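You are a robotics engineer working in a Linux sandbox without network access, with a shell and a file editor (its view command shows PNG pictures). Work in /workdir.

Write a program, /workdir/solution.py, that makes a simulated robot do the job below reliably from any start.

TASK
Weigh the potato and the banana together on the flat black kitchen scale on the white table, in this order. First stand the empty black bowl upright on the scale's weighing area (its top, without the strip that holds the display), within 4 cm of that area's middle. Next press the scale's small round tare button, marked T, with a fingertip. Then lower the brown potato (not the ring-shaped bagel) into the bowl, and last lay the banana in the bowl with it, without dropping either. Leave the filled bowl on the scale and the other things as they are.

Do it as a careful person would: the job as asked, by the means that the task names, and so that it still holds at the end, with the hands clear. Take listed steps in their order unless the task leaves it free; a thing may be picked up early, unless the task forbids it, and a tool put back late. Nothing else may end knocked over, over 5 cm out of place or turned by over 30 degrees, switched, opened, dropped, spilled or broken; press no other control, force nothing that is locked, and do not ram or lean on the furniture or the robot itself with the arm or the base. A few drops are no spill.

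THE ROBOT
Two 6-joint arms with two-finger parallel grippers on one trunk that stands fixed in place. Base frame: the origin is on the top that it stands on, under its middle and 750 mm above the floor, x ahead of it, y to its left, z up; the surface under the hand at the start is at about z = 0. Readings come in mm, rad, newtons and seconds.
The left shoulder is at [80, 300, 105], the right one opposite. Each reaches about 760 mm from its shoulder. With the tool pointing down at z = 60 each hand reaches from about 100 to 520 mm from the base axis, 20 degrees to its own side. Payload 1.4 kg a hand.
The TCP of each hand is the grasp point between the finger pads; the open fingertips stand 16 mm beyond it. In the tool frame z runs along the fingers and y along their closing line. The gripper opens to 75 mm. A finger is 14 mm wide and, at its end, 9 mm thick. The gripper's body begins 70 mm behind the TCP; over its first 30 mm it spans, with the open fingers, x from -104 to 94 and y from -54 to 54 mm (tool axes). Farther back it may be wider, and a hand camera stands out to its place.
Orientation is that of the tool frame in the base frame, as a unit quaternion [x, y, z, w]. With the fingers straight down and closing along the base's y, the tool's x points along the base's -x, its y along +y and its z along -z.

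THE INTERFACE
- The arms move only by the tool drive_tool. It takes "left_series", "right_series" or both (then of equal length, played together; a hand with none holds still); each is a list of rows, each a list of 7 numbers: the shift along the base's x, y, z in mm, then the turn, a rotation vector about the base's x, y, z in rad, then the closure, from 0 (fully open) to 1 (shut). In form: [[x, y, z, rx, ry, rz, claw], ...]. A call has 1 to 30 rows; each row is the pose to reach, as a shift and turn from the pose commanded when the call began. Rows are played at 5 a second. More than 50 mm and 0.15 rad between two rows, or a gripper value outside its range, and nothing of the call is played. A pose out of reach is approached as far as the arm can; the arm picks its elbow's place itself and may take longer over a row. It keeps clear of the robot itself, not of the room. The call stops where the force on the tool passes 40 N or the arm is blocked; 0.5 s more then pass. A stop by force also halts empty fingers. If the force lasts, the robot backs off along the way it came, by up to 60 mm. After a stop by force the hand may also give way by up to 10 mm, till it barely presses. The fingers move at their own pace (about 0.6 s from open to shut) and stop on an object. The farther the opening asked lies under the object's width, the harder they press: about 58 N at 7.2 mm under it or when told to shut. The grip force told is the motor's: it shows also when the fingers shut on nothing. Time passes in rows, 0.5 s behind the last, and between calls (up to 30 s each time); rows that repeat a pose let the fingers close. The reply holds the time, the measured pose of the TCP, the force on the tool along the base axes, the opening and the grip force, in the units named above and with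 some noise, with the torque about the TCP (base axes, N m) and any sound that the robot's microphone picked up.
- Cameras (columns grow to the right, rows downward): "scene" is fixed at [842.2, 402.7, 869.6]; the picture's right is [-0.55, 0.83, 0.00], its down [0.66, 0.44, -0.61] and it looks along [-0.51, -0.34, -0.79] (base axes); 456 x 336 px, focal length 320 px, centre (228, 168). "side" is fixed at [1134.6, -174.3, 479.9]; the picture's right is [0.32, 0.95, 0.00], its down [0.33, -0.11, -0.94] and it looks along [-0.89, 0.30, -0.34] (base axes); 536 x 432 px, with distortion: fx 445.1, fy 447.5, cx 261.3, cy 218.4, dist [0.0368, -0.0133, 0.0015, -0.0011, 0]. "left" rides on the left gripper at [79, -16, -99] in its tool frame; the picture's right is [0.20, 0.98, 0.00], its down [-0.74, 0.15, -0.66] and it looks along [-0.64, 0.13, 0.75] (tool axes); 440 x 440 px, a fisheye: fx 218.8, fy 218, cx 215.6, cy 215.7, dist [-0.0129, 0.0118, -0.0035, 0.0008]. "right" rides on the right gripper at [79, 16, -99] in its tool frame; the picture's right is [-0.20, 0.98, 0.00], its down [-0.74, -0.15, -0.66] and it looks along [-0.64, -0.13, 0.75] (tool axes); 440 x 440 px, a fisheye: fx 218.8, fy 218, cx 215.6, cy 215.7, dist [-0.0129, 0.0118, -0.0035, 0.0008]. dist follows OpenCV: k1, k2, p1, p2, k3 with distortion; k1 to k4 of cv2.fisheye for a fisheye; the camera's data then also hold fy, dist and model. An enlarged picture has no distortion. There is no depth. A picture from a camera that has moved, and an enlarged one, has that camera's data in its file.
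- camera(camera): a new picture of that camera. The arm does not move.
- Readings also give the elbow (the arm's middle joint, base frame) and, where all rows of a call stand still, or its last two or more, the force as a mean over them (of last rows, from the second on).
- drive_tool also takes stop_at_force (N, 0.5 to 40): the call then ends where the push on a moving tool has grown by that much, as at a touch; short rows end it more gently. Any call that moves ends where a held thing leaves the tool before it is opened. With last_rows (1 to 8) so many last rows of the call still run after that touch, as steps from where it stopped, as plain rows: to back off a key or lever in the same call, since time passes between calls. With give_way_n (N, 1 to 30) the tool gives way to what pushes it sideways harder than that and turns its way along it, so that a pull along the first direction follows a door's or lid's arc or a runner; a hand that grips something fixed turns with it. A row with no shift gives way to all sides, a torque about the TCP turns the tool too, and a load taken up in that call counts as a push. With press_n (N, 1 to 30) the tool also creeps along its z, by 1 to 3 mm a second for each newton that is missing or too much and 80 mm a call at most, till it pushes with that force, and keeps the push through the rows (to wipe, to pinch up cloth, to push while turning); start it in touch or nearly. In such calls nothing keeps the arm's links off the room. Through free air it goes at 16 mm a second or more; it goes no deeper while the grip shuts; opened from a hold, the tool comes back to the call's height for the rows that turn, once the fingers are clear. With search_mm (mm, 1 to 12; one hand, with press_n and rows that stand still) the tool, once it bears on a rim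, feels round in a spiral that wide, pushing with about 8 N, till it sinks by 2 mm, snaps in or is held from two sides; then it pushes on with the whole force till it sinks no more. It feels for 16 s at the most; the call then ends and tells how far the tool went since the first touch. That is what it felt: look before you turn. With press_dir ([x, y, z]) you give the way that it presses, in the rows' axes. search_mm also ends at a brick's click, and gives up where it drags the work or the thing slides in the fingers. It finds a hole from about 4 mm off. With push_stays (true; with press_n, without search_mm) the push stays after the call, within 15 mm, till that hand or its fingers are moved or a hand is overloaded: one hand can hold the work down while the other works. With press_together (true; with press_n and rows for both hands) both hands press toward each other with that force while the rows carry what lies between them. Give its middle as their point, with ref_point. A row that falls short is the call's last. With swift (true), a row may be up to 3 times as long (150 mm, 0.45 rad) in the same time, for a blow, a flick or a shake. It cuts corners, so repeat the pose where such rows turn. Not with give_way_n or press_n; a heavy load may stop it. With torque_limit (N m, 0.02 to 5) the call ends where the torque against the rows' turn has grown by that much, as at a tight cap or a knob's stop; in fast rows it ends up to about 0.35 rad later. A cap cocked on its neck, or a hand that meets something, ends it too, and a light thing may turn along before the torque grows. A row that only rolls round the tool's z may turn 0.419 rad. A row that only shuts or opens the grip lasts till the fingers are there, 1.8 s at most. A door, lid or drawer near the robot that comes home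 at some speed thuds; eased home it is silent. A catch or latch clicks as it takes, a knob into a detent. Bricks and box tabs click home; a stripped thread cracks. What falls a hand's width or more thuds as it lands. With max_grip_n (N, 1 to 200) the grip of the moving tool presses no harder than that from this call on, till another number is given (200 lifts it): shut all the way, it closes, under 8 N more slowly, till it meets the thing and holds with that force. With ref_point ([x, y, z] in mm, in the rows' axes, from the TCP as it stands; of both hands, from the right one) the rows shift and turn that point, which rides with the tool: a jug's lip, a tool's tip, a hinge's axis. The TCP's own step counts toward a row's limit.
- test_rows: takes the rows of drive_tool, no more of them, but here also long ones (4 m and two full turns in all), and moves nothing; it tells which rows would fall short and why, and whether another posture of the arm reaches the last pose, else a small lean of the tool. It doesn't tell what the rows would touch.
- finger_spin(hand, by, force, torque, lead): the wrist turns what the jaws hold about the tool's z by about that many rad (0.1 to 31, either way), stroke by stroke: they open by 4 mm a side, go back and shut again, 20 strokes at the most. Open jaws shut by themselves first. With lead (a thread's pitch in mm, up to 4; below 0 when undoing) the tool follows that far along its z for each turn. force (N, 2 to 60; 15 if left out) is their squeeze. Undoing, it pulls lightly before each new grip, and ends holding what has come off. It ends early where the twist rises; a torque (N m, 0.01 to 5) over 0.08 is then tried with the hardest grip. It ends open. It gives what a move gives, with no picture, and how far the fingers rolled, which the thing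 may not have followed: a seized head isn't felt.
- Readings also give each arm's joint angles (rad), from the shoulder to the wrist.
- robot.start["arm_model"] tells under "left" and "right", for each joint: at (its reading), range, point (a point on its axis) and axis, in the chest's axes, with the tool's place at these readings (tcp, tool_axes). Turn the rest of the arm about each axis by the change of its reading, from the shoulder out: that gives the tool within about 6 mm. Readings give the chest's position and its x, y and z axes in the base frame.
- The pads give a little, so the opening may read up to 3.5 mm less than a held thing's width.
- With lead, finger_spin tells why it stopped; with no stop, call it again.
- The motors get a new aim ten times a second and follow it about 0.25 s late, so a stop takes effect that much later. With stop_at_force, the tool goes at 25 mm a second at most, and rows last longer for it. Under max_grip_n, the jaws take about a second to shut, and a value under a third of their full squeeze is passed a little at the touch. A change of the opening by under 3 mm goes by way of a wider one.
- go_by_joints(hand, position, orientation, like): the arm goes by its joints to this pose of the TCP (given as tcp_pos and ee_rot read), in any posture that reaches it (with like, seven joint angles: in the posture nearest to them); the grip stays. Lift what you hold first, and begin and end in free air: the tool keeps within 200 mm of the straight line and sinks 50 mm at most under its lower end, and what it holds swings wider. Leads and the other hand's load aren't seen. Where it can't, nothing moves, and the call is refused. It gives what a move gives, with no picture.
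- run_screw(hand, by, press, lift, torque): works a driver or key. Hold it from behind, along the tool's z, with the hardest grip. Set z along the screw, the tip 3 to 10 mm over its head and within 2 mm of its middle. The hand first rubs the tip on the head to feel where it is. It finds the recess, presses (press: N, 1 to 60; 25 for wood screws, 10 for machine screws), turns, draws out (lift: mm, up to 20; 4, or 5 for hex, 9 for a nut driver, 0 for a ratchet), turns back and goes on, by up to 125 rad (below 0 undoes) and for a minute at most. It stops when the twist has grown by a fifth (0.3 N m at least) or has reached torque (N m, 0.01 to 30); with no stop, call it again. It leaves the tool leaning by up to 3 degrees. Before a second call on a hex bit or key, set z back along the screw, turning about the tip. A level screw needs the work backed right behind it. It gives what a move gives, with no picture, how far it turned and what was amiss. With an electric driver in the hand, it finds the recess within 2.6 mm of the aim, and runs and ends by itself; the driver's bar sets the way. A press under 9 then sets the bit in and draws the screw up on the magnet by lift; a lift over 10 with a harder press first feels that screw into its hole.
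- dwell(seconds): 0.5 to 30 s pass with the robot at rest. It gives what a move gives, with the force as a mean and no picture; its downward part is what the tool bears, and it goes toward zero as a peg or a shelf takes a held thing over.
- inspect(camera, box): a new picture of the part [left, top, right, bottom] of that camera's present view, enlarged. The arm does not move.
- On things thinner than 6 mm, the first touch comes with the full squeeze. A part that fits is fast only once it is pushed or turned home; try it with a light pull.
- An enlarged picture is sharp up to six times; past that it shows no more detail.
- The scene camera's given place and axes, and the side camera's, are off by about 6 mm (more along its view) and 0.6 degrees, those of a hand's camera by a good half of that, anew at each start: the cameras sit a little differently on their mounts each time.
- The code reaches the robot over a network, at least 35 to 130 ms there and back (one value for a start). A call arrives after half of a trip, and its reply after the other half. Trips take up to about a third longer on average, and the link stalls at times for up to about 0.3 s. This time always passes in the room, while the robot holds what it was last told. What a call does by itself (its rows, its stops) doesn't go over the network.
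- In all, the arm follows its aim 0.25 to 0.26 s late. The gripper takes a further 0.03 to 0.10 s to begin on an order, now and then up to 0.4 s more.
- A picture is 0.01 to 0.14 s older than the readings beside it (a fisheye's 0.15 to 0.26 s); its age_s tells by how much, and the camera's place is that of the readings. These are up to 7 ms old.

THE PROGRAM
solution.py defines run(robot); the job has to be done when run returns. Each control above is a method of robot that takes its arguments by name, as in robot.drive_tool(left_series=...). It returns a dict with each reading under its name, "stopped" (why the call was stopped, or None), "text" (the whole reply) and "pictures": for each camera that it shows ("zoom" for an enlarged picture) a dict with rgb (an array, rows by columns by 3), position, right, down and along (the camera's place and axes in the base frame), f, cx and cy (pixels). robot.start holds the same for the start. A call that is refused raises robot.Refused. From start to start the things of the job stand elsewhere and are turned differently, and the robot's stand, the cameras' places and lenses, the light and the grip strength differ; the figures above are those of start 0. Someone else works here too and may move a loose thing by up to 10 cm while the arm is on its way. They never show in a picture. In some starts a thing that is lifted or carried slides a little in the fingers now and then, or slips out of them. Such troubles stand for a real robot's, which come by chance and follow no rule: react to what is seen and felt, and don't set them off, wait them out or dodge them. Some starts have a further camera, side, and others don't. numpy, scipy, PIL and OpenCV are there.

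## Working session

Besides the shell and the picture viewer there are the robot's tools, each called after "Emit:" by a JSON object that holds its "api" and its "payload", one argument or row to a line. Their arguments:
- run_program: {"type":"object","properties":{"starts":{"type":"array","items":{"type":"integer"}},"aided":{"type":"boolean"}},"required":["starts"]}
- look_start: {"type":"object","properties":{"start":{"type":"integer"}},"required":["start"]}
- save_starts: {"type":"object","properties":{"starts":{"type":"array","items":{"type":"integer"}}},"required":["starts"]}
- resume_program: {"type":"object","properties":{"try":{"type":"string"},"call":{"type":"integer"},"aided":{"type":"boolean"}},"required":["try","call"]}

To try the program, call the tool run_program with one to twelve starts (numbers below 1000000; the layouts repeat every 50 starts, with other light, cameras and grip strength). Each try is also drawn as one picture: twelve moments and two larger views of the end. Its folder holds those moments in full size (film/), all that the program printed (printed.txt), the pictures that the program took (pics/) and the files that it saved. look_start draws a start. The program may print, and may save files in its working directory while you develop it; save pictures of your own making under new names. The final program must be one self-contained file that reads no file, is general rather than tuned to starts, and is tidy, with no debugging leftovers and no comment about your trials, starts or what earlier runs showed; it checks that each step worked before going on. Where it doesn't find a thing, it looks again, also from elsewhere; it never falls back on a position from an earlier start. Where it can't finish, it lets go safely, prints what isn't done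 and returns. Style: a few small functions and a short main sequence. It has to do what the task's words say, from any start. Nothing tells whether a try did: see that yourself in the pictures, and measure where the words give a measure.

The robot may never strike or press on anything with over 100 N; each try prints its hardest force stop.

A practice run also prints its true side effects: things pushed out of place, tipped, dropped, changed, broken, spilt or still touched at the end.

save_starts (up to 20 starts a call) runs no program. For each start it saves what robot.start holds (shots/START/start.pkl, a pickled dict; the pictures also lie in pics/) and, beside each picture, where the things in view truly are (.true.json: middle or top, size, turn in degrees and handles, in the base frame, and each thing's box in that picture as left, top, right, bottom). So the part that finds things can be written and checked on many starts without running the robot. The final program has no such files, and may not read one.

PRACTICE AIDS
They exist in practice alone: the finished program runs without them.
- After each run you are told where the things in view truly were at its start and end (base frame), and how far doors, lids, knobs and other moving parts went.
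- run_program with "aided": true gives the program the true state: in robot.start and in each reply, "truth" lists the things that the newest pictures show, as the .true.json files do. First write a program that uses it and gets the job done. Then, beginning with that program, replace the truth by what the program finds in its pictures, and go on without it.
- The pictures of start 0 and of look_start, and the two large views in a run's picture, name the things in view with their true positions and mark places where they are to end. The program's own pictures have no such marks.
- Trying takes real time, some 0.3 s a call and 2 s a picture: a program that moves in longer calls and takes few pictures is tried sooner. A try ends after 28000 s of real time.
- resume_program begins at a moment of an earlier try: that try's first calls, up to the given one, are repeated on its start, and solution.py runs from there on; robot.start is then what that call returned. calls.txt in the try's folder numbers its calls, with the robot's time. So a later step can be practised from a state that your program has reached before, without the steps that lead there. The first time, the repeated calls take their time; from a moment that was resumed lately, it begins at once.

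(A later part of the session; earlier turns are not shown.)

Emit:
{"api": "run_program", "payload": {
  "starts": [1,4,8,3],
  "aided": true
}}

```text
start 1: the program ran to its end; ended at 93 s after 50 calls; force stops 0; side effects: none; picture: runs/006_start1/film.png
truly, at the start (base frame, mm): takeout bowl middle [240.0, 309.0, 35.0], turned 125.0 degrees; kitchen scale pan top [412.0, 30.0, 18.0], turned 90.0 degrees; kitchen scale tare button middle [516.0, 85.0, 19.0], slid to -0.0 (shut 0.0, open 2.0); potato middle [358.0, -155.0, 24.0], turned -81.0 degrees; banana middle [205.0, 108.0, 16.0]; wide usb plug middle [404.0, -338.0, 3.0], turned 40.0 degrees; cross screwdriver middle [340.0, -510.0, 15.0], turned -172.0 degrees; raisin bagel middle [240.0, -93.0, 19.0]; kitchen scale middle [430.0, 30.0, 9.0], turned 90.0 degrees; chilli middle [241.0, 22.0, 9.0], turned 180.0 degrees; long usb cable middle [112.0, -420.0, 2.0]; carrot middle [360.0, 650.0, 16.0], turned -105.0 degrees; apple middle [230.0, 590.0, 33.0], turned -150.0 degrees; laptop power button middle [280.0, -629.0, 9.0], slid to -0.0 (shut 0.0, open 2.0); onion middle [120.0, 550.0, 39.0], turned -170.0 degrees
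truly, at the end (base frame, mm): takeout bowl middle [240.0, 309.0, 35.0], turned 125.0 degrees; kitchen scale pan top [412.0, 30.0, 18.0], turned 90.0 degrees; kitchen scale tare button middle [516.0, 85.0, 19.0], slid to -0.0 (shut 0.0, open 2.0); potato middle [358.0, -155.0, 24.0], turned -81.0 degrees; banana middle [205.0, 108.0, 16.0]; wide usb plug middle [404.0, -338.0, 3.0], turned 40.0 degrees; cross screwdriver middle [340.0, -510.0, 15.0], turned -172.0 degrees; raisin bagel middle [240.0, -93.0, 19.0]; long usb cable middle [112.0, -420.0, 2.0]; kitchen scale middle [430.0, 30.0, 9.0], turned 90.0 degrees; chilli middle [241.0, 22.0, 9.0], turned 180.0 degrees; apple middle [230.0, 590.0, 33.0], turned -150.0 degrees; laptop power button middle [280.0, -629.0, 9.0], slid to -0.0 (shut 0.0, open 2.0); onion middle [120.0, 550.0, 39.0], turned -170.0 degrees; carrot middle [360.0, 650.0, 16.0], turned -105.0 degrees; paper cup middle [-20.0, 530.0, 56.0], turned 180.0 degrees
truly, parts that move: kitchen scale tare button slides from 0 (shut) to 2 (open) mm: -0 at the start, -0 to -0 on the way, -0 at the end; laptop power button slides from 0 (shut) to 2 (open) mm: -0 at the start, -0 to -0 on the way, -0 at the end

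start 4: the program ran to its end; ended at 96 s after 51 calls; force stops 0; side effects: none; picture: runs/006_start4/film.png
truly, at the start (base frame, mm): takeout bowl middle [497.0, 217.0, 35.0], turned -19.0 degrees; kitchen scale pan top [412.0, -20.0, 18.0], turned 90.0 degrees; kitchen scale tare button middle [516.0, 35.0, 19.0], slid to -0.0 (shut 0.0, open 2.0); potato middle [241.0, -283.0, 24.0], turned 92.0 degrees; banana middle [205.0, 58.0, 16.0]; wide usb plug middle [404.0, -388.0, 3.0], turned 40.0 degrees; raisin bagel middle [240.0, -143.0, 19.0]; cross screwdriver middle [340.0, -560.0, 15.0], turned -172.0 degrees; kitchen scale middle [430.0, -20.0, 9.0], turned 90.0 degrees; carrot middle [360.0, 600.0, 16.0], turned -105.0 degrees; apple middle [230.0, 540.0, 33.0], turned -150.0 degrees; chilli middle [241.0, -28.0, 9.0], turned 180.0 degrees; long usb cable middle [112.0, -470.0, 2.0]; onion middle [120.0, 500.0, 39.0], turned -170.0 degrees; laptop power button middle [280.0, -679.0, 9.0], slid to -0.0 (shut 0.0, open 2.0); tape wad middle [5.0, -458.0, 4.0], turned 150.0 degrees
truly, at the end (base frame, mm): takeout bowl middle [503.0, 163.0, 35.0], turned -19.0 degrees; kitchen scale pan top [412.0, -20.0, 18.0], turned 90.0 degrees; kitchen scale tare button middle [516.0, 35.0, 19.0], slid to -0.0 (shut 0.0, open 2.0); potato middle [241.0, -283.0, 24.0], turned 92.0 degrees; banana middle [205.0, 58.0, 16.0]; wide usb plug middle [404.0, -388.0, 3.0], turned 40.0 degrees; raisin bagel middle [240.0, -143.0, 19.0]; apple middle [230.0, 540.0, 33.0], turned -150.0 degrees; cross screwdriver middle [340.0, -560.0, 15.0], turned -172.0 degrees; carrot middle [360.0, 600.0, 16.0], turned -105.0 degrees; kitchen scale middle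 [430.0, -20.0, 9.0], turned 90.0 degrees; chilli middle [241.0, -28.0, 9.0], turned 180.0 degrees; onion middle [120.0, 500.0, 39.0], turned -170.0 degrees; long usb cable middle [112.0, -470.0, 2.0]; tape wad middle [5.0, -458.0, 4.0], turned 150.0 degrees; laptop power button middle [280.0, -679.0, 9.0], slid to -0.0 (shut 0.0, open 2.0)
truly, parts that move: kitchen scale tare button slides from 0 (shut) to 2 (open) mm: -0 at the start, -0 to -0 on the way, -0 at the end; laptop power button slides from 0 (shut) to 2 (open) mm: -0 at the start, -0 to -0 on the way, -0 at the end

start 8: the program ran to its end; ended at 84 s after 44 calls; force stops 0; side effects: none; picture: runs/006_start8/film.png
truly, at the start (base frame, mm): takeout bowl middle [408.0, -147.0, 35.0], turned 174.0 degrees; kitchen scale pan top [238.0, 120.0, 18.0], turned -90.0 degrees; kitchen scale tare button middle [134.0, 65.0, 19.0], slid to -0.0 (shut 0.0, open 2.0); potato middle [244.0, 332.0, 24.0], turned 40.0 degrees; banana middle [445.0, 42.0, 16.0]; raisin bagel middle [410.0, 243.0, 19.0]; apple middle [420.0, -440.0, 33.0], turned 30.0 degrees; onion middle [530.0, -400.0, 39.0], turned 10.0 degrees; chilli middle [409.0, 128.0, 9.0], turned 0.0 degrees; carrot middle [290.0, -500.0, 16.0], turned 75.0 degrees; wide usb plug middle [246.0, 488.0, 3.0], turned -140.0 degrees; kitchen scale middle [220.0, 120.0, 9.0], turned -90.0 degrees; paper cup middle [670.0, -380.0, 56.0], turned 0.0 degrees; long usb cable middle [538.0, 570.0, 2.0]; dinner plate middle [600.0, -600.0, 13.0], turned 0.0 degrees; hex key middle [390.0, -670.0, 3.0], turned 85.0 degrees
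truly, at the end (base frame, mm): takeout bowl middle [408.0, -147.0, 35.0], turned 174.0 degrees; kitchen scale pan top [238.0, 120.0, 18.0], turned -90.0 degrees; kitchen scale tare button middle [134.0, 65.0, 19.0], slid to -0.0 (shut 0.0, open 2.0); potato middle [244.0, 332.0, 24.0], turned 40.0 degrees; banana middle [445.0, 42.0, 16.0]; raisin bagel middle [410.0, 243.0, 19.0]; apple middle [420.0, -440.0, 33.0], turned 30.0 degrees; carrot middle [290.0, -500.0, 16.0], turned 75.0 degrees; wide usb plug middle [246.0, 488.0, 3.0], turned -140.0 degrees; chilli middle [409.0, 128.0, 9.0], turned 0.0 degrees; onion middle [530.0, -400.0, 39.0], turned 10.0 degrees; kitchen scale middle [220.0, 120.0, 9.0], turned -90.0 degrees; paper cup middle [670.0, -380.0, 56.0], turned 0.0 degrees; long usb cable middle [538.0, 570.0, 2.0]; cross screwdriver middle [310.0, 660.0, 15.0], turned 8.0 degrees; masking tape middle [260.0, -660.0, 13.0], turned 0.0 degrees
truly, parts that move: kitchen scale tare button slides from 0 (shut) to 2 (open) mm: -0 at the start, -0 to -0 on the way, -0 at the end; laptop power button slides from 0 (shut) to 2 (open) mm: -0 at the start, -0 to -0 on the way, -0 at the end

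start 3: the program ran to its end; ended at 92 s after 51 calls; force stops 0; side effects: none; picture: runs/006_start3/film.png
truly, at the start (base frame, mm): takeout bowl middle [448.0, 273.0, 35.0], turned 79.0 degrees; kitchen scale pan top [362.0, -20.0, 18.0], turned 90.0 degrees; kitchen scale tare button middle [466.0, 35.0, 19.0], slid to -0.0 (shut 0.0, open 2.0); potato middle [288.0, -174.0, 24.0], turned 4.0 degrees; banana middle [155.0, 58.0, 16.0]; wide usb plug middle [354.0, -388.0, 3.0], turned 40.0 degrees; raisin bagel middle [190.0, -143.0, 19.0]; kitchen scale middle [380.0, -20.0, 9.0], turned 90.0 degrees; cross screwdriver middle [290.0, -560.0, 15.0], turned -172.0 degrees; carrot middle [310.0, 600.0, 16.0], turned -105.0 degrees; apple middle [180.0, 540.0, 33.0], turned -150.0 degrees; chilli middle [191.0, -28.0, 9.0], turned 180.0 degrees; onion middle [70.0, 500.0, 39.0], turned -170.0 degrees; long usb cable middle [62.0, -470.0, 2.0]
truly, at the end (base frame, mm): takeout bowl middle [448.0, 273.0, 35.0], turned 79.0 degrees; kitchen scale pan top [362.0, -20.0, 18.0], turned 90.0 degrees; kitchen scale tare button middle [466.0, 35.0, 19.0], slid to -0.0 (shut 0.0, open 2.0); potato middle [288.0, -174.0, 24.0], turned 4.0 degrees; banana middle [155.0, 58.0, 16.0]; wide usb plug middle [354.0, -388.0, 3.0], turned 40.0 degrees; raisin bagel middle [190.0, -143.0, 19.0]; carrot middle [310.0, 600.0, 16.0], turned -105.0 degrees; cross screwdriver middle [290.0, -560.0, 15.0], turned -172.0 degrees; apple middle [180.0, 540.0, 33.0], turned -150.0 degrees; kitchen scale middle [380.0, -20.0, 9.0], turned 90.0 degrees; chilli middle [191.0, -28.0, 9.0], turned 180.0 degrees; onion middle [70.0, 500.0, 39.0], turned -170.0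 degrees; long usb cable middle [62.0, -470.0, 2.0]; laptop power button middle [230.0, -679.0, 9.0], slid to -0.0 (shut 0.0, open 2.0); tape wad middle [-45.0, -458.0, 4.0], turned 150.0 degrees
truly, parts that move: kitchen scale tare button slides from 0 (shut) to 2 (open) mm: -0 at the start, -0 to -0 on the way, -0 at the end; laptop power button slides from 0 (shut) to 2 (open) mm: -0 at the start, -0 to -0 on the way, -0 at the end
```

```bash
cd /workdir; for d in $(ls -d runs/* | tail -4); do echo $d; grep -v "calib view" $d/notes.txt | tr -d '\n' | sed 's/\(\[[0-9]*\] [a-zA-Z ]\)/\n\1/g' | cut -c1-170; done; grep "calib view" $d/notes.txt
```

```text
runs/006_start1

[8] tips [[278.9 198.9] [160.2 179.1]]
[8] calib left 3.36 [-0.1  0.2 -0.8 -2.8  0.3  1.7] [-19.7  13.4] [ 81.4 -19.3 -99.9]
[14]    !! drive_tool stopped in row 7 (left hand): the force on the tool changed by as much as was asked; the commanded pose now lies on the row's line, as far along as 
[14] TOUCH left [427.4  42.7  18. ] low 2.4 [ 5.4 -2.5  0.7] [-1.7  1.1 -0.5]
[19]    !! drive_tool stopped in row 8 (left hand): the force on the tool changed by as much as was asked; the commanded pose now lies on the row's line, as far along as 
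[19] TOUCH left [287.4 212.5   0. ] low 0.5 [ 1.7 -1.2  0.9] [ 0.7 -0.5  1.4]
[25]    !! drive_tool stopped in row 8 (left hand): the force on the tool changed by as much as was asked; the commanded pose now lies on the row's line, as far along as 
[25] TOUCH left [487.4 432.5   0. ] low 1.2 [ 0.   0.6 -0.3] [-4.7 -0.9  0.4]
[34] tips [[277.6 173. ] [151.  195. ]]
[34] calib right 3.71 [-0.6  0.1  0.9  1.5  0.3  1.2] [-2.5 13.1] [ 74.   16.7 -94.1]
[38]    !! drive_tool stopped in row 3 (right hand): the force on the tool changed by as much as was asked; the commanded pose now lies on the row's line, as far along as
[38] TOUCH right [427.4  42.7  18. ] low 14.9 [-3.6 -3.6 -0.6] [-1.4 -1.1 -0.2]
[44] TOUCH right [ 227.4 -267.5    0. ] low 34.2 [-0.2 -0.5  0.5] [-0.9 -0.9  1.1]
[49]    !! drive_tool stopped in row 11 (right hand): the force on the tool changed by as much as was asked; the commanded pose now lies on the row's line, as far along a
[49] TOUCH right [ 487.4 -187.5    0. ] low -2.8 [ 5.   0.3 -0.3] [-3.5 -1.6  0.7]
runs/006_start3

[8] tips [[281.5 196.5] [155.2 174.3]]
[8] calib left 3.06 [ 0.2  0.   0.1 -0.1  0.6  0.5] [-4.5 -5.9] [ 74.8 -17.7 -93.9]
[13]    !! drive_tool stopped in row 8 (left hand): the force on the tool changed by as much as was asked; the commanded pose now lies on the row's line, as far along as 
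[13] TOUCH left [377.2 -27.3  18. ] low 1.6 [-2.2  3.1 -0.4] [-0.8  1.1 -0.2]
[19] TOUCH left [227.2 312.5   0. ] low 43.8 [0.2 0.4 1.8] [ 1.1 -1.5 -0.7]
[25]    !! drive_tool stopped in row 3 (left hand): the force on the tool changed by as much as was asked; the commanded pose now lies on the row's line, as far along as 
[25] TOUCH left [487.2 412.5   0. ] low 14.6 [2.9 0.8 1.2] [-1.8 -0.1 -1.2]
[34] tips [[280.6 170.8] [157.4 192.5]]
[34] calib right 1.86 [ 1.2 -0.2 -0.5 -2.8  3.7  1. ] [-14.8  -5.6] [ 75.6  13.6 -98.3]
[39]    !! drive_tool stopped in row 8 (right hand): the force on the tool changed by as much as was asked; the commanded pose now lies on the row's line, as far along as
[39] TOUCH right [377.2 -27.3  18. ] low 2.8 [0.3 0.3 0.5] [-2.  -1.5 -0.5]
[45] TOUCH right [ 227.2 -327.5    0. ] low 26.3 [1.7 0.  2.5] [2.  0.1 3.6]
[50]    !! drive_tool stopped in row 8 (right hand): the force on the tool changed by as much as was asked; the commanded pose now lies on the row's line, as far along as
[50] TOUCH right [ 487.2 -207.5    0. ] low 2.4 [0.  0.1 0.1] [-4.2 -1.4  0.8]
runs/006_start4

[8] tips [[268.  192.9] [146.5 172.3]]
[8] calib left 4.35 [ 0.3 -0.  -0.1 -0.8  1.7  3.1] [-17.2  -1.2] [  78.1  -10.8 -100.1]
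[13]    !! drive_tool stopped in row 3 (left hand): the force on the tool changed by as much as was asked; the commanded pose now lies on the row's line, as far along as 
[13] TOUCH left [419.7 -20.7  18. ] low 15.1 [-1.3  0.7  0.9] [-2.1  1.9 -1. ]
[19]    !! drive_tool stopped in row 9 (left hand): the force on the tool changed by as much as was asked; the commanded pose now lies on the row's line, as far along as 
[19] TOUCH left [249.7 279.3   0. ] low -0.5 [-0.2 -0.1 -0.6] [0.5 0.9 2.2]
[24]    !! drive_tool stopped in row 9 (left hand): the force on the tool changed by as much as was asked; the commanded pose now lies on the row's line, as far along as 
[24] TOUCH left [449.7 419.3   0. ] low -0.2 [2.8 1.2 0.5] [-3.4 -0.5  1.1]
[33] tips None
[33] calib right 1.64 [-1.1 -0.1  0.3 -0.1 -1.8  4.8] [-13.3  -5. ] [  80.5   20.1 -100.6]
[39]    !! drive_tool stopped in row 7 (right hand): the force on the tool changed by as much as was asked; the commanded pose now lies on the row's line, as far along as
[39] TOUCH right [419.7 -20.7  18. ] low 3.8 [4.2 4.8 1.4] [-5.8 -4.9 -1.4]
[44]    !! drive_tool stopped in row 8 (right hand): the force on the tool changed by as much as was asked; the commanded pose now lies on the row's line, as far along as
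[44] TOUCH right [ 249.7 -400.7    0. ] low -0.2 [ 3.2 -2.3  1.1] [-1.6 -0.6  1.6]
[50]    !! drive_tool stopped in row 9 (right hand): the force on the tool changed by as much as was asked; the commanded pose now lies on the row's line, as far along as
[50] TOUCH right [ 479.7 -200.7    0. ] low -0.4 [4.6 0.7 1.5] [3.4 0.7 3. ]
runs/006_start8

[8] tips [[277.3 197.8] [158.6 176.2]]
[8] calib left 1.72 [ 0.9 -0.3 -0.  -2.6 -0.7 -2.3] [-6. -7.] [ 80.5 -18.3 -99.9]
[13]    !! drive_tool stopped in row 8 (left hand): the force on the tool changed by as much as was asked; the commanded pose now lies on the row's line, as far along as 
[13] TOUCH left [221.7 110.7  18. ] low 0.7 [-1.1  1.3  0.1] [-2.1 -0.1  0.2]
[19]    !! drive_tool stopped in row 3 (left hand): the force on the tool changed by as much as was asked; the commanded pose now lies on the row's line, as far along as 
[19] TOUCH left [431.7 410.5   0. ] low 13.5 [-0.8 -0.1 -1. ] [ 0.7 -0.2 -0.5]
[28] tips [[265.6 181.1] [139.6 198.8]]
[28] calib right 7.31 [-0.5 -1.   0.6  0.3  1.2 -0.5] [-5.3 -2.8] [ 78.3  24.  -94.9]
[33]    !! drive_tool stopped in row 5 (right hand): the force on the tool changed by as much as was asked; the commanded pose now lies on the row's line, as far along as
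[33] TOUCH right [221.7 110.7  18. ] low 7.9 [-1.7 -4.7 -0.9] [1.  3.9 0.7]
[38] TOUCH right [ 231.7 -289.5    0. ] low 10.5 [-1.   0.3  0.4] [1.  0.2 1.2]
[43]    !! drive_tool stopped in row 7 (right hand): the force on the tool changed by as much as was asked; the commanded pose now lies on the row's line, as far along as
[43] TOUCH right [ 461.7 -289.5    0. ] low 3.7 [-2.4 -0.4 -0.2] [-1.8 -0.5  1. ]
[4] calib view 0.79 [ 2.2 25.   1.5  0.1  0.   0.1]
[6] calib view 0.62 [-1.1 21.4  1.   0.1  0.   0.1]
[8] calib view 0.73 [-2.3 20.4 -0.9  0.   0.1  0.1]
[24] calib view 0.62 [-0.2 -0.9 -0.8  0.   0.  -0. ]
[26] calib view 0.77 [ 3.1  4.2  0.1 -0.   0.  -0. ]
[28] calib view 0.90 [ 1.2 10.5 -0.  -0.   0.  -0. ]
```

```bash
cd /workdir && ls . src dev runs && cat src/a_geom.py src/b_things.py src/c_see.py
```

```text
.:
__pycache__
dev
pics
runs
shots
solution.py
src
start0
view

dev:
base.py
build.sh
harness.py
kin.py
lay.py
mont.py
pnp.py
t1.py
t2.py
t3.py
t4.py
tcal.py
tscene.py
x1.py

runs:
003_start1
004_start1
004_start2
004_start4
004_start6
004_start7
004_start8
005_start6
006_start1
006_start3
006_start4
006_start8

src:
a_geom.py
b_things.py
c_see.py
d_arm.py
"""Weigh a potato and a banana together in a bowl on a kitchen scale.

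Lengths are in mm, poses are 4 x 4 matrices in the robot's base frame.
"""
import itertools
from collections import namedtuple

import cv2
import numpy as np
from numpy.linalg import inv, norm
from scipy.ndimage import map_coordinates
from scipy.optimize import least_squares
from scipy.spatial.transform import Rotation


class Trouble(Exception):
    """A step could not be done."""


# ---------------------------------------------------------------- geometry

def pose(position=(0, 0, 0), turn=(0, 0, 0)):
    """The pose with this position and this rotation vector."""
    matrix = np.eye(4)
    matrix[:3, :3] = cv2.Rodrigues(np.array(turn, float))[0]
    matrix[:3, 3] = position
    return matrix


def turned(axis, degrees):
    return pose(turn=np.eye(3)["xyz".index(axis)] * np.radians(degrees))


def raised(where, height):
    return pose((0, 0, height)) @ where


def apply(where, points):
    return np.asarray(points, float) @ where[:3, :3].T + where[:3, 3]


def difference(goal, start):
    """The shift and the turn, in base axes, that lead from start to goal."""
    turn = Rotation.from_matrix(goal[:3, :3] @ start[:3, :3].T).as_rotvec()
    return np.r_[goal[:3, 3] - start[:3, 3], turn]


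def nudged(start, step):
    """The inverse of difference."""
    return pose(start[:3, 3] + step[:3], step[3:]) @ pose(-start[:3, 3]) @ start


def heading(vector):
    return np.degrees(np.arctan2(vector[1], vector[0]))


def circle(radius, height=0.0, count=72):
    angle = np.linspace(0, 2 * np.pi, count, endpoint=False)
    return np.c_[radius * np.cos(angle), radius * np.sin(angle), np.full(count, height)]


def polyline(corners, count):
    """Evenly spaced rows along the line through these rows."""
    corners = np.array(corners, float)
    run = np.r_[0, np.cumsum(norm(np.diff(corners[:, :2], axis=0), axis=1))]
    return np.column_stack([np.interp(np.linspace(0, run[-1], count), run, c) for c in corners.T])


# ---------------------------------------------------------------- the things

# A thing's outline(eye) gives, in the thing's own frame, the points of its
# outline as seen from the eye, and the outward direction at each of them.
Thing = namedtuple("Thing", "name colour outline height turns balls")

SCALE_TOP = 18.0
PAN_MIDDLE = np.array([-18.0, 0.0, 0.0])
DISPLAY_MIDDLE = np.array([86.0, 0.0, 0.0])
BUTTON_TOP = np.array([86.0, 55.0, 3.0])
BOWL_RADIUS, BOWL_HEIGHT = 85.5, 70.0

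# The fruits as unions of balls: x, y, z, radius.
POTATO_BALLS = np.c_[circle(1, 0, 16) * [18.5, 6.5, 0], np.full(16, 24.0)]
BANANA_BALLS = polyline([
    (-67, -35, 0, 7), (-62, -29, 0, 11), (-52, -17, 0, 14.3), (-41, -7, 0, 16.3),
    (-28, 1, 0, 17.7), (-14, 7, 0, 18.5), (0, 10.5, 0, 18.5), (16, 9.5, 0, 18),
    (31, 6, 0, 17.4), (45, 0, 0, 16.7), (58, -7, 0, 14.2), (65, -10, 0, 10),
    (72, -14, 0, 6), (83, -24, 0, 4.5), (94, -34, 0, 4)], 40)


def box_outline(length, width, corner, count):
    along, across = np.linspace(-1, 1, count) * (length / 2 - corner), np.linspace(-1, 1, count) * (width / 2 - corner)
    rows = [(x, s * width / 2, 0, 0, s, 0) for x in along for s in (1, -1)]
    rows += [(s * length / 2, y, 0, s, 0, 0) for y in across for s in (1, -1)]
    return np.hsplit(np.array(rows), 2)


def free_edge(points, outward, eye, undercut):
    """Of a top edge, the part that is not seen against the thing's own side."""
    free = ((eye - points) * outward).sum(1) < undercut * (eye[2] - points[:, 2])
    return points[free], outward[free]


def scale_outline(eye):
    edge, outward = free_edge(*box_outline(220, 170, 24, 18), eye, 0.03)
    window, inward = box_outline(24, 60, 4, 8)
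    return np.r_[edge, window + DISPLAY_MIDDLE], np.r_[outward, -inward]


def bowl_outline(eye):
    return free_edge(circle(BOWL_RADIUS, -3), circle(1), eye, 0.35)


def balls_outline(balls):
    def outline(eye):
        sight = balls[:, :3] - eye
        reach = norm(sight, axis=1, keepdims=True)
        sight, sine = sight / reach, balls[:, 3:] / reach
        first = np.cross(sight, [0.6, 0.8, 0.01])
        first /= norm(first, axis=1, keepdims=True)
        ring = circle(1, 0, 40)[:, :, None, None]
        outward = ring[:, 0] * first + ring[:, 1] * np.cross(sight, first)
        rays = sight * np.sqrt(1 - sine ** 2) + outward * sine
        depth = (np.arcsin(sine.T) - np.arccos(np.clip(rays @ sight.T, -1, 1))) * reach.T
        seen = depth.max(-1) < 0.1
        points, outward = (eye + rays * reach * np.sqrt(1 - sine ** 2))[seen], outward[seen]
        once = np.unique(np.floor(points / 5), axis=0, return_index=True)[1]
        return points[once], outward[once]
    return outline


def turns(span, step, flips=(0,)):
    return [turned("z", yaw) @ turned("x", flip) for yaw in range(0, span, step) for flip in flips]


SCALE = Thing("scale", "not green", scale_outline, SCALE_TOP, turns(360, 5), None)
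BOWL = Thing("bowl", "dark", bowl_outline, BOWL_HEIGHT, turns(1, 1), None)
POTATO = Thing("potato", "brown", balls_outline(POTATO_BALLS), 24.0, turns(180, 15), POTATO_BALLS)
BANANA = Thing("banana", "yellow", balls_outline(BANANA_BALLS), 17.5, turns(360, 8, (0, 180)), BANANA_BALLS)


# ---------------------------------------------------------------- seeing

ON_TABLE = np.array([30, 30, 0.01, 1e-4, 1e-4, 0.5])    # how far a fit may shift and turn a thing
ANY_WAY = np.array([30, 30, 30, 0.3, 0.3, 0.3])


def ramp(value, zero, one):
    return np.clip((value - zero) / (one - zero), 0, 1)


class Picture:
    """A camera's picture, as maps of the colours that tell the things apart."""

    def __init__(self, data):
        self.data = data
        self.pose = np.vstack([np.column_stack([data[k] for k in ("right", "down", "along", "position")]),
                               [0, 0, 0, 1]])
        rgb = cv2.GaussianBlur(data["rgb"].astype(np.float32), (0, 0), 0.7)
        least = rgb.min(2)
        low, high = np.percentile(least, [80, 97])
        rgb /= np.median(rgb[(least >= low) & (least <= high)], axis=0) + 1
        hue, saturation, value = cv2.split(cv2.cvtColor(rgb, cv2.COLOR_RGB2HSV))
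        coloured = ramp(saturation, 0.18, 0.36) * ramp(value, 0.12, 0.25)
        self.light = rgb.mean(2)
        dark = 1.3 * (1 - np.minimum(self.light, 1))
        green = ramp(rgb[..., 1] - np.maximum(rgb[..., 0], rgb[..., 2]), 0.015, 0.05) * ramp(saturation, 0.3, 0.22)
        self.maps = {"dark": dark, "green": green, "not green": dark - 0.8 * green,
                     "brown": coloured * ramp(hue, 20, 26) * ramp(hue, 48, 43),
                     "yellow": coloured * ramp(hue, 44, 49) * ramp(hue, 85, 75)}

    def project(self, points):
        """The pixels (column, row) of these points."""
        x, y, z = np.moveaxis(apply(inv(self.pose), points), -1, 0)
        data, radius = self.data, np.hypot(x, y) + 1e-9
        if data.get("model") == "fisheye":
            angle = np.arctan2(radius, z)
            factor = angle * np.polyval([*data["dist"][::-1], 1], angle ** 2) / radius
        else:
            factor = 1 / np.maximum(z, 1e-3)
        return np.stack([data["cx"] + data["f"] * x * factor,
                         data["cy"] + data.get("fy", data["f"]) * y * factor], -1)

    def sample(self, image, pixels):
        """The image's values at these pixels; nan outside the picture."""
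        values = map_coordinates(image, [pixels[..., 1], pixels[..., 0]], order=1, cval=np.nan)
        if self.data.get("model") == "fisheye":
            values[norm(pixels - [self.data["cx"], self.data["cy"]], axis=-1) > 1.08 * self.data["f"]] = np.nan
        return values


def candidates(picture, thing, middle, reach, height, count=4):
    """The level poses near the middle at which the thing's outline matches the picture best."""
    step = 2.5
    grid = np.arange(-reach - 130, reach + 130, step)
    x, y = np.meshgrid(middle[0] + grid, middle[1] + grid)
    view = picture.sample(picture.maps[thing.colour], picture.project(np.dstack([x, y, np.full_like(x, height)])))
    view = np.nan_to_num(view, nan=0.3).astype(np.float32)
    points, outward = thing.outline(np.array([0, 0, 1e5]))
    scores = []
    for turn in thing.turns:
        kernel = np.zeros((121, 121), np.float32)
        for offset in (-7, -4, 4, 7):
            cell = np.rint(apply(turn, points + offset * outward) / step).astype(int) + 60
            np.add.at(kernel, (cell[:, 1], cell[:, 0]), -np.sign(offset) / (2 * len(points)))
        scores.append(cv2.filter2D(view, -1, kernel))
    best, which = np.max(scores, axis=0), np.argmax(scores, axis=0)
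    best[np.maximum(abs(x - middle[0]), abs(y - middle[1])) > reach] = -1
    for _ in range(count):
        cell = np.unravel_index(best.argmax(), best.shape)
        if best[cell] > 0.15:
            yield pose((x[cell], y[cell], height)) @ thing.turns[which[cell]]
        best[np.hypot(x - x[cell], y - y[cell]) < 30] = -1


def fit(picture, thing, guess, freedom, reaches=(14, 10, 6, 4, 3)):
    """Pull the thing's outline onto the picture's edges. Gives the pose and the share that lies on an edge."""
    step, share = np.zeros(6), 0.0
    for reach in reaches:
        where = nudged(guess, step * freedom)
        points, outward = thing.outline(apply(inv(where), picture.pose[:3, 3]))
        if len(points) < 12:
            return guess, 0.0
        sight = apply(where, points) - picture.pose[:3, 3]
        pixels = picture.project(apply(where, points))
        out = picture.project(apply(where, points + outward)) - pixels
        up = where[:3, :3].T @ sight.T if thing.balls is not None else np.array([[0], [0], [1]])
        along = picture.project(apply(where, points + np.cross(outward, (up / norm(up, axis=0)).T))) - pixels
        normal = along[:, ::-1] * [1, -1] / (norm(along, axis=1, keepdims=True) + 1e-9)
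        normal *= np.sign((normal * out).sum(1, keepdims=True))
        per_mm = max(np.median(norm(along, axis=1)), 0.6)
        probe = pixels[:, None] + np.linspace(-reach, reach, 81)[:, None] * per_mm * normal[:, None]
        image = picture.maps[thing.colour]
        fall = np.nan_to_num(picture.sample(image, probe - normal[:, None]) - picture.sample(image, probe + normal[:, None]))
        edges = probe[np.arange(len(points)), fall.argmax(1)]
        sharp = fall.max(1) > 0.12

        def misses(trial):
            moved = picture.project(apply(nudged(guess, trial * freedom), points[sharp]))
            return ((moved - edges[sharp]) * normal[sharp]).sum(1) / per_mm

        step = least_squares(lambda trial: np.r_[misses(trial), trial], step, loss="cauchy", f_scale=reach / 4).x
        share = np.sum(abs(misses(step)) < (1.2 if thing.balls is None else 2.5)) / len(points)
    return nudged(guess, step * freedom), share


def find(picture, thing, middle, reach, height=None, freedom=ON_TABLE):
    """The best fit of the thing near the middle, and the share of its outline that is seen."""
    guesses = candidates(picture, thing, middle, reach, height or thing.height)
    return max((fit(picture, thing, guess, freedom) for guess in guesses), key=lambda f: f[1], default=(None, 0.0))
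```

```bash
cd /workdir && cat src/d_arm.py dev/harness.py dev/build.sh dev/x1.py
```

```text
# ---------------------------------------------------------------- the arms

JOINTS = [0, 1, 3, 4, 5, 6]     # the readings list a seventh joint that does not move
OPEN = 75.0
TIP = 16.0                      # the fingertips stand this far beyond the TCP
FINGERS_DOWN = turned("y", 180)


class Arm:
    """One arm. Its poses are true ones: the readings, less the errors that calibrate finds."""

    def __init__(self, robot, side):
        self.robot, self.side, self.reply = robot, side, robot.start
        model, chest = robot.start["arm_model"][side], np.array(robot.start["chest position"])
        self.rest, self.limits, self.axes, self.pivots = (
            np.array(model[key])[JOINTS] for key in ("at", "range", "axis", "point"))
        self.pivots += chest
        self.rest_tool = pose(chest + model["tcp"], Rotation.from_matrix(np.transpose(model["tool_axes"])).as_rotvec())
        self.mount = inv(self.read_tool()) @ Picture(robot.start["pictures"][side]).pose
        self.errors = np.zeros(8)       # of the six joints, and of the foot in x and y
        self.gap = OPEN

    def read(self, name):
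        return np.array(self.reply[f"{self.side}_{name}"])

    def read_tool(self):
        return pose(self.read("tcp_pos"), Rotation.from_quat(self.read("ee_rot")).as_rotvec())

    def angles(self):
        return self.read("joint angles")[JOINTS]

    def forward(self, angles, errors):
        """The tool's pose at these joint readings, and how it changes with each."""
        frame, lines = pose((*errors[6:], 0)), []
        for axis, pivot, angle in zip(self.axes, self.pivots, angles + errors[:6] - self.rest):
            lines.append((frame[:3, :3] @ axis, apply(frame, pivot)))
            joint = pose(turn=axis * angle)
            joint[:3, 3] = pivot - joint[:3, :3] @ pivot
            frame = frame @ joint
        tool = frame @ self.rest_tool
        axes, pivots = np.swapaxes(lines, 0, 1)
        return tool, np.c_[np.cross(axes, tool[:3, 3] - pivots), axes].T

    def tool(self):
        return self.forward(self.angles(), self.errors)[0]

    def bearing(self, point):
        return heading(np.asarray(point)[:2] - self.pivots[0, :2])

    def solve(self, goal):
        """The joint readings that give this pose, and how far (rad) they stay from the arm's limits."""
        angles, weight = self.rest.copy(), np.array([1, 1, 1, 200, 200, 200])
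        angles[0] = np.radians(self.bearing(goal[:3, 3])) * self.axes[0, 2]
        angles[1:4] = 0.43, 1.3, 1.2
        for _ in range(25):
            tool, slopes = self.forward(angles, self.errors)
            miss, slopes = difference(goal, tool) * weight, slopes * weight[:, None]
            if norm(miss) < 0.1:
                angles[5] = (angles[5] + np.pi) % (2 * np.pi) - np.pi
                return angles, min(np.min(angles - self.limits[:, 0]), np.min(self.limits[:, 1] - angles))
            step = np.linalg.solve(slopes.T @ slopes + 20 * np.eye(6), slopes.T @ miss)
            angles += step * min(1, 0.6 / abs(step).max())
        return angles, -1.0

    def reaches(self, goal):
        return self.solve(goal)[1] > 0.08

    def leaned(self, goal, degrees):
        """The pose with the fingers swung away from the arm's foot."""
        axis = apply(turned("z", self.bearing(goal[:3, 3])), (0, -np.radians(degrees), 0))
        return nudged(goal, np.r_[0, 0, 0, axis])

    def within_reach(self, goal):
        """The pose, leaned as little as the arm needs to get there."""
        for degrees in range(0, 60, 4):
            if self.reaches(self.leaned(goal, degrees)):
                return self.leaned(goal, degrees)
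        raise Trouble(f"the {self.side} arm does not reach {goal[:3, 3].round()}")

    def hovering(self, point, roll=0.0, lean=0.0):
        upright = pose(point) @ turned("z", self.bearing(point) + roll) @ FINGERS_DOWN
        return self.within_reach(self.leaned(upright, lean))

    def play(self, steps, **options):
        """Play these steps from the present pose. Gives why the call was stopped, or None."""
        rows = [[*map(float, step), 1 - self.gap / OPEN] for step in steps]
        self.reply = self.robot.drive_tool(**{f"{self.side}_series": rows}, **options)
        return self.reply["stopped"]

    def go(self, goal, pace=30.0, **options):
        """Move the TCP in a straight line, by pace mm a row. Gives why it stopped short, or None."""
        first, last, here = self.angles(), self.solve(goal)[0], self.tool()

        def waypoint(part):
            tool = self.forward(first + part * (last - first), self.errors)[0]
            tool[:3, 3] = here[:3, 3] + part * (goal[:3, 3] - here[:3, 3])
            return tool

        turn = sum(norm(difference(waypoint(p + 0.1), waypoint(p))[3:]) for p in np.arange(0, 1, 0.1))
        count = 1 + int(max(norm(goal[:3, 3] - here[:3, 3]) / pace, turn / min(0.11, pace / 200)))
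        path = [self.as_read(waypoint(part), first + part * (last - first)) for part in np.arange(count + 1) / count]
        path.append(path[-1])
        for start in range(0, count + 1, 20):
            stopped = self.play([difference(p, path[start]) for p in path[start + 1:start + 21]], **options)
            if stopped:
                return stopped
        return None

    def as_read(self, tool, angles):
        """What the readings tell when the tool has this pose, near these joint angles."""
        return self.forward(angles, np.zeros(8))[0] @ inv(self.forward(angles, self.errors)[0]) @ tool

    def settle(self, goal, pace=30.0, **options):
        """Go there, and make up for what the soft joints leave."""
        for _ in range(3):
            stopped = self.go(goal, pace, **options)
            if stopped or norm(difference(goal, self.tool())[:3]) < 1.5:
                break
        return stopped

    def grip(self, gap, rows=3, **options):
        """Ease the fingers to this gap."""
        self.gap = gap
        self.play([np.zeros(6)] * rows, **options)

    def look(self):
        picture = Picture(self.robot.camera(camera=self.side)["pictures"][self.side])
        picture.pose = self.tool() @ self.mount
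        return picture


def fingertips(picture, light, arm):
    """Where the two open fingertips are in the picture, and where in the tool frame."""
    corners = np.array([[5.9, side * (OPEN / 2 + 2), TIP - 0.5] for side in (1, -1)])
    pixels = []
    for expected in picture.project(apply(picture.pose @ inv(arm.mount), corners)):
        offsets = np.arange(-20, 20, 0.25)
        window = picture.sample(light, expected + np.dstack(np.meshgrid(offsets, offsets)))
        labels = cv2.connectedComponents((window < np.mean(np.percentile(window, [3, 70]))).astype(np.uint8))[1]
        rows, columns = np.nonzero(labels == np.bincount(labels[-1], minlength=2)[1:].argmax() + 1)
        if not len(rows) or window[:12].min() < 0.4:
            return None
        pixels.append(expected + [offsets[columns[rows <= rows.min() + 4]].mean(), offsets[rows.min()]])
    return np.array(pixels), corners


def solve_errors(arm, scale, views):
    """Find the joints' errors and the camera's true seat from views of the scale: (angles, picture, its pose)."""
    picture = views[0][1]
    tips = fingertips(picture, np.max([view[1].light for view in views], axis=0), arm)
    note("tips", tips and tips[0])
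    corners = np.array([(x, y, 0) for x in (-100, 100) for y in (-80, 80)])
    spread = np.r_[0.017, [0.03] * 5, 9, 9, [3.5] * 3, [0.005] * 3]

    def misses(trial):
        errors, seat = np.split(trial * spread, [8])
        mount, rows = nudged(arm.mount, seat), [trial]
        for angles, view, seen in views:
            camera = arm.forward(angles, errors)[0] @ mount
            rows.append(0.5 * (apply(camera @ inv(view.pose) @ seen, corners) - apply(scale, corners)))
        if tips:
            rows.append(2 * (picture.project(apply(picture.pose @ inv(mount), tips[1])) - tips[0]))
        return np.concatenate([row.ravel() for row in rows])

    solution = least_squares(misses, np.zeros(14), loss="soft_l1", f_scale=3).x
    arm.errors, seat = np.split(solution * spread, [8])
    arm.mount = nudged(arm.mount, seat)
    return np.sqrt(np.mean(misses(solution)[14:] ** 2))


def calibrate(arm, scale):
    """Look at the scale from several sides to learn how far the hand truly is from its readings."""
    views, bearing = [], arm.bearing(scale[:3, 3])
    for roll in (-55, 0, 55):
        arm.go(arm.hovering(apply(pose(scale[:3, 3]) @ turned("z", bearing + roll), (45, 0, 90)), roll, 8))
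        picture = arm.look()
        seen, share = find(picture, SCALE, scale[:3, 3], 60, freedom=ANY_WAY)
        note("calib view", share, seen is not None and difference(seen, scale).round(2))
        if share > 0.55:
            views.append((arm.angles(), picture, seen))
    rms = solve_errors(arm, scale, views)
    note("calib", arm.side, rms, np.degrees(arm.errors[:6]), arm.errors[6:], arm.mount[:3, 3])


import pickle as _pk
np.set_printoptions(suppress=True, linewidth=200, precision=1)
_LOG, _NOTES = [], []
def note(*a):
    t = ' '.join('%.2f' % x if isinstance(x, float) else str(x) for x in a)
    _NOTES.append('[%d] ' % len(_LOG) + t)
class _Rec:
    def __init__(s, r): s.r = r; s.start = r.start; s.Refused = r.Refused; _LOG.append(('start', {}, r.start))
    def __getattr__(s, n):
        def f(**k):
            rep = getattr(s.r, n)(**k); _LOG.append((n, k, rep))
            extra = [l for l in rep['text'].split('\n') if 'sound' in l.lower() or 'hear' in l.lower()]
            if rep.get('stopped') or extra: note('   !!', n, rep.get('stopped'), extra)
            return rep
        return f
_run = run
def run(robot):
    try: _run(_Rec(robot))
    finally:
        _pk.dump(_LOG, open('log.pkl', 'wb')); open('notes.txt', 'w').write('\n'.join(_NOTES) + '\n')
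#!/bin/bash
cd /workdir; cat src/[a-d]_*.py "$@" dev/harness.py > solution.py; python3 -m py_compile solution.py


def run(robot):
    T={t['name']:t for t in robot.start['truth']}
    scale,sh=find(Picture(robot.start['pictures']['scene']),SCALE,(330,0),300)
    c=np.array(T['kitchen scale pan']['top']); off=apply(scale,PAN_MIDDLE)-c
    things=[np.array(t['centre'][:2]) for n,t in T.items() if 'centre' in t]
    for side,sg in(('left',1),('right',-1)):
        arm=Arm(robot,side)
        home=arm.hovering((330,300*sg,150))
        arm.go(home)
        calibrate(arm,scale)
        arm.grip(0)
        spots=[(apply(scale,(0,0,0)),18)]
        for cand in ([(x,y*sg) for x in(230,260,290) for y in(200,240,280,320,360,400)],[(x,y*sg) for x in(430,460,490) for y in(160,200,240,280,320,360,420)]):
            p=max(cand,key=lambda p:min(norm(np.array(p)-t) for t in things))
            if min(norm(np.array(p)-t) for t in things)>115: spots.append((np.r_[p,0]+off*[1,1,0],0))
        for p,z in spots:
            arm.go(arm.hovering(p+[0,0,130-z],0,10))
            g=arm.hovering(p+[0,0,35],0,10); arm.settle(g)
            f0=arm.read('contact_force')
            st=arm.go(raised(g,-30),pace=3,stop_at_force=5)
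            t=arm.tool(); low=min(apply(t,[(6,0,16),(-6,0,16)])[:,2])
            note('TOUCH',side,p,'low %.1f'%(low-z),f0,arm.read('contact_force'))
            arm.go(arm.hovering(p+[0,0,130-z],0,10))
        arm.go(home)
```

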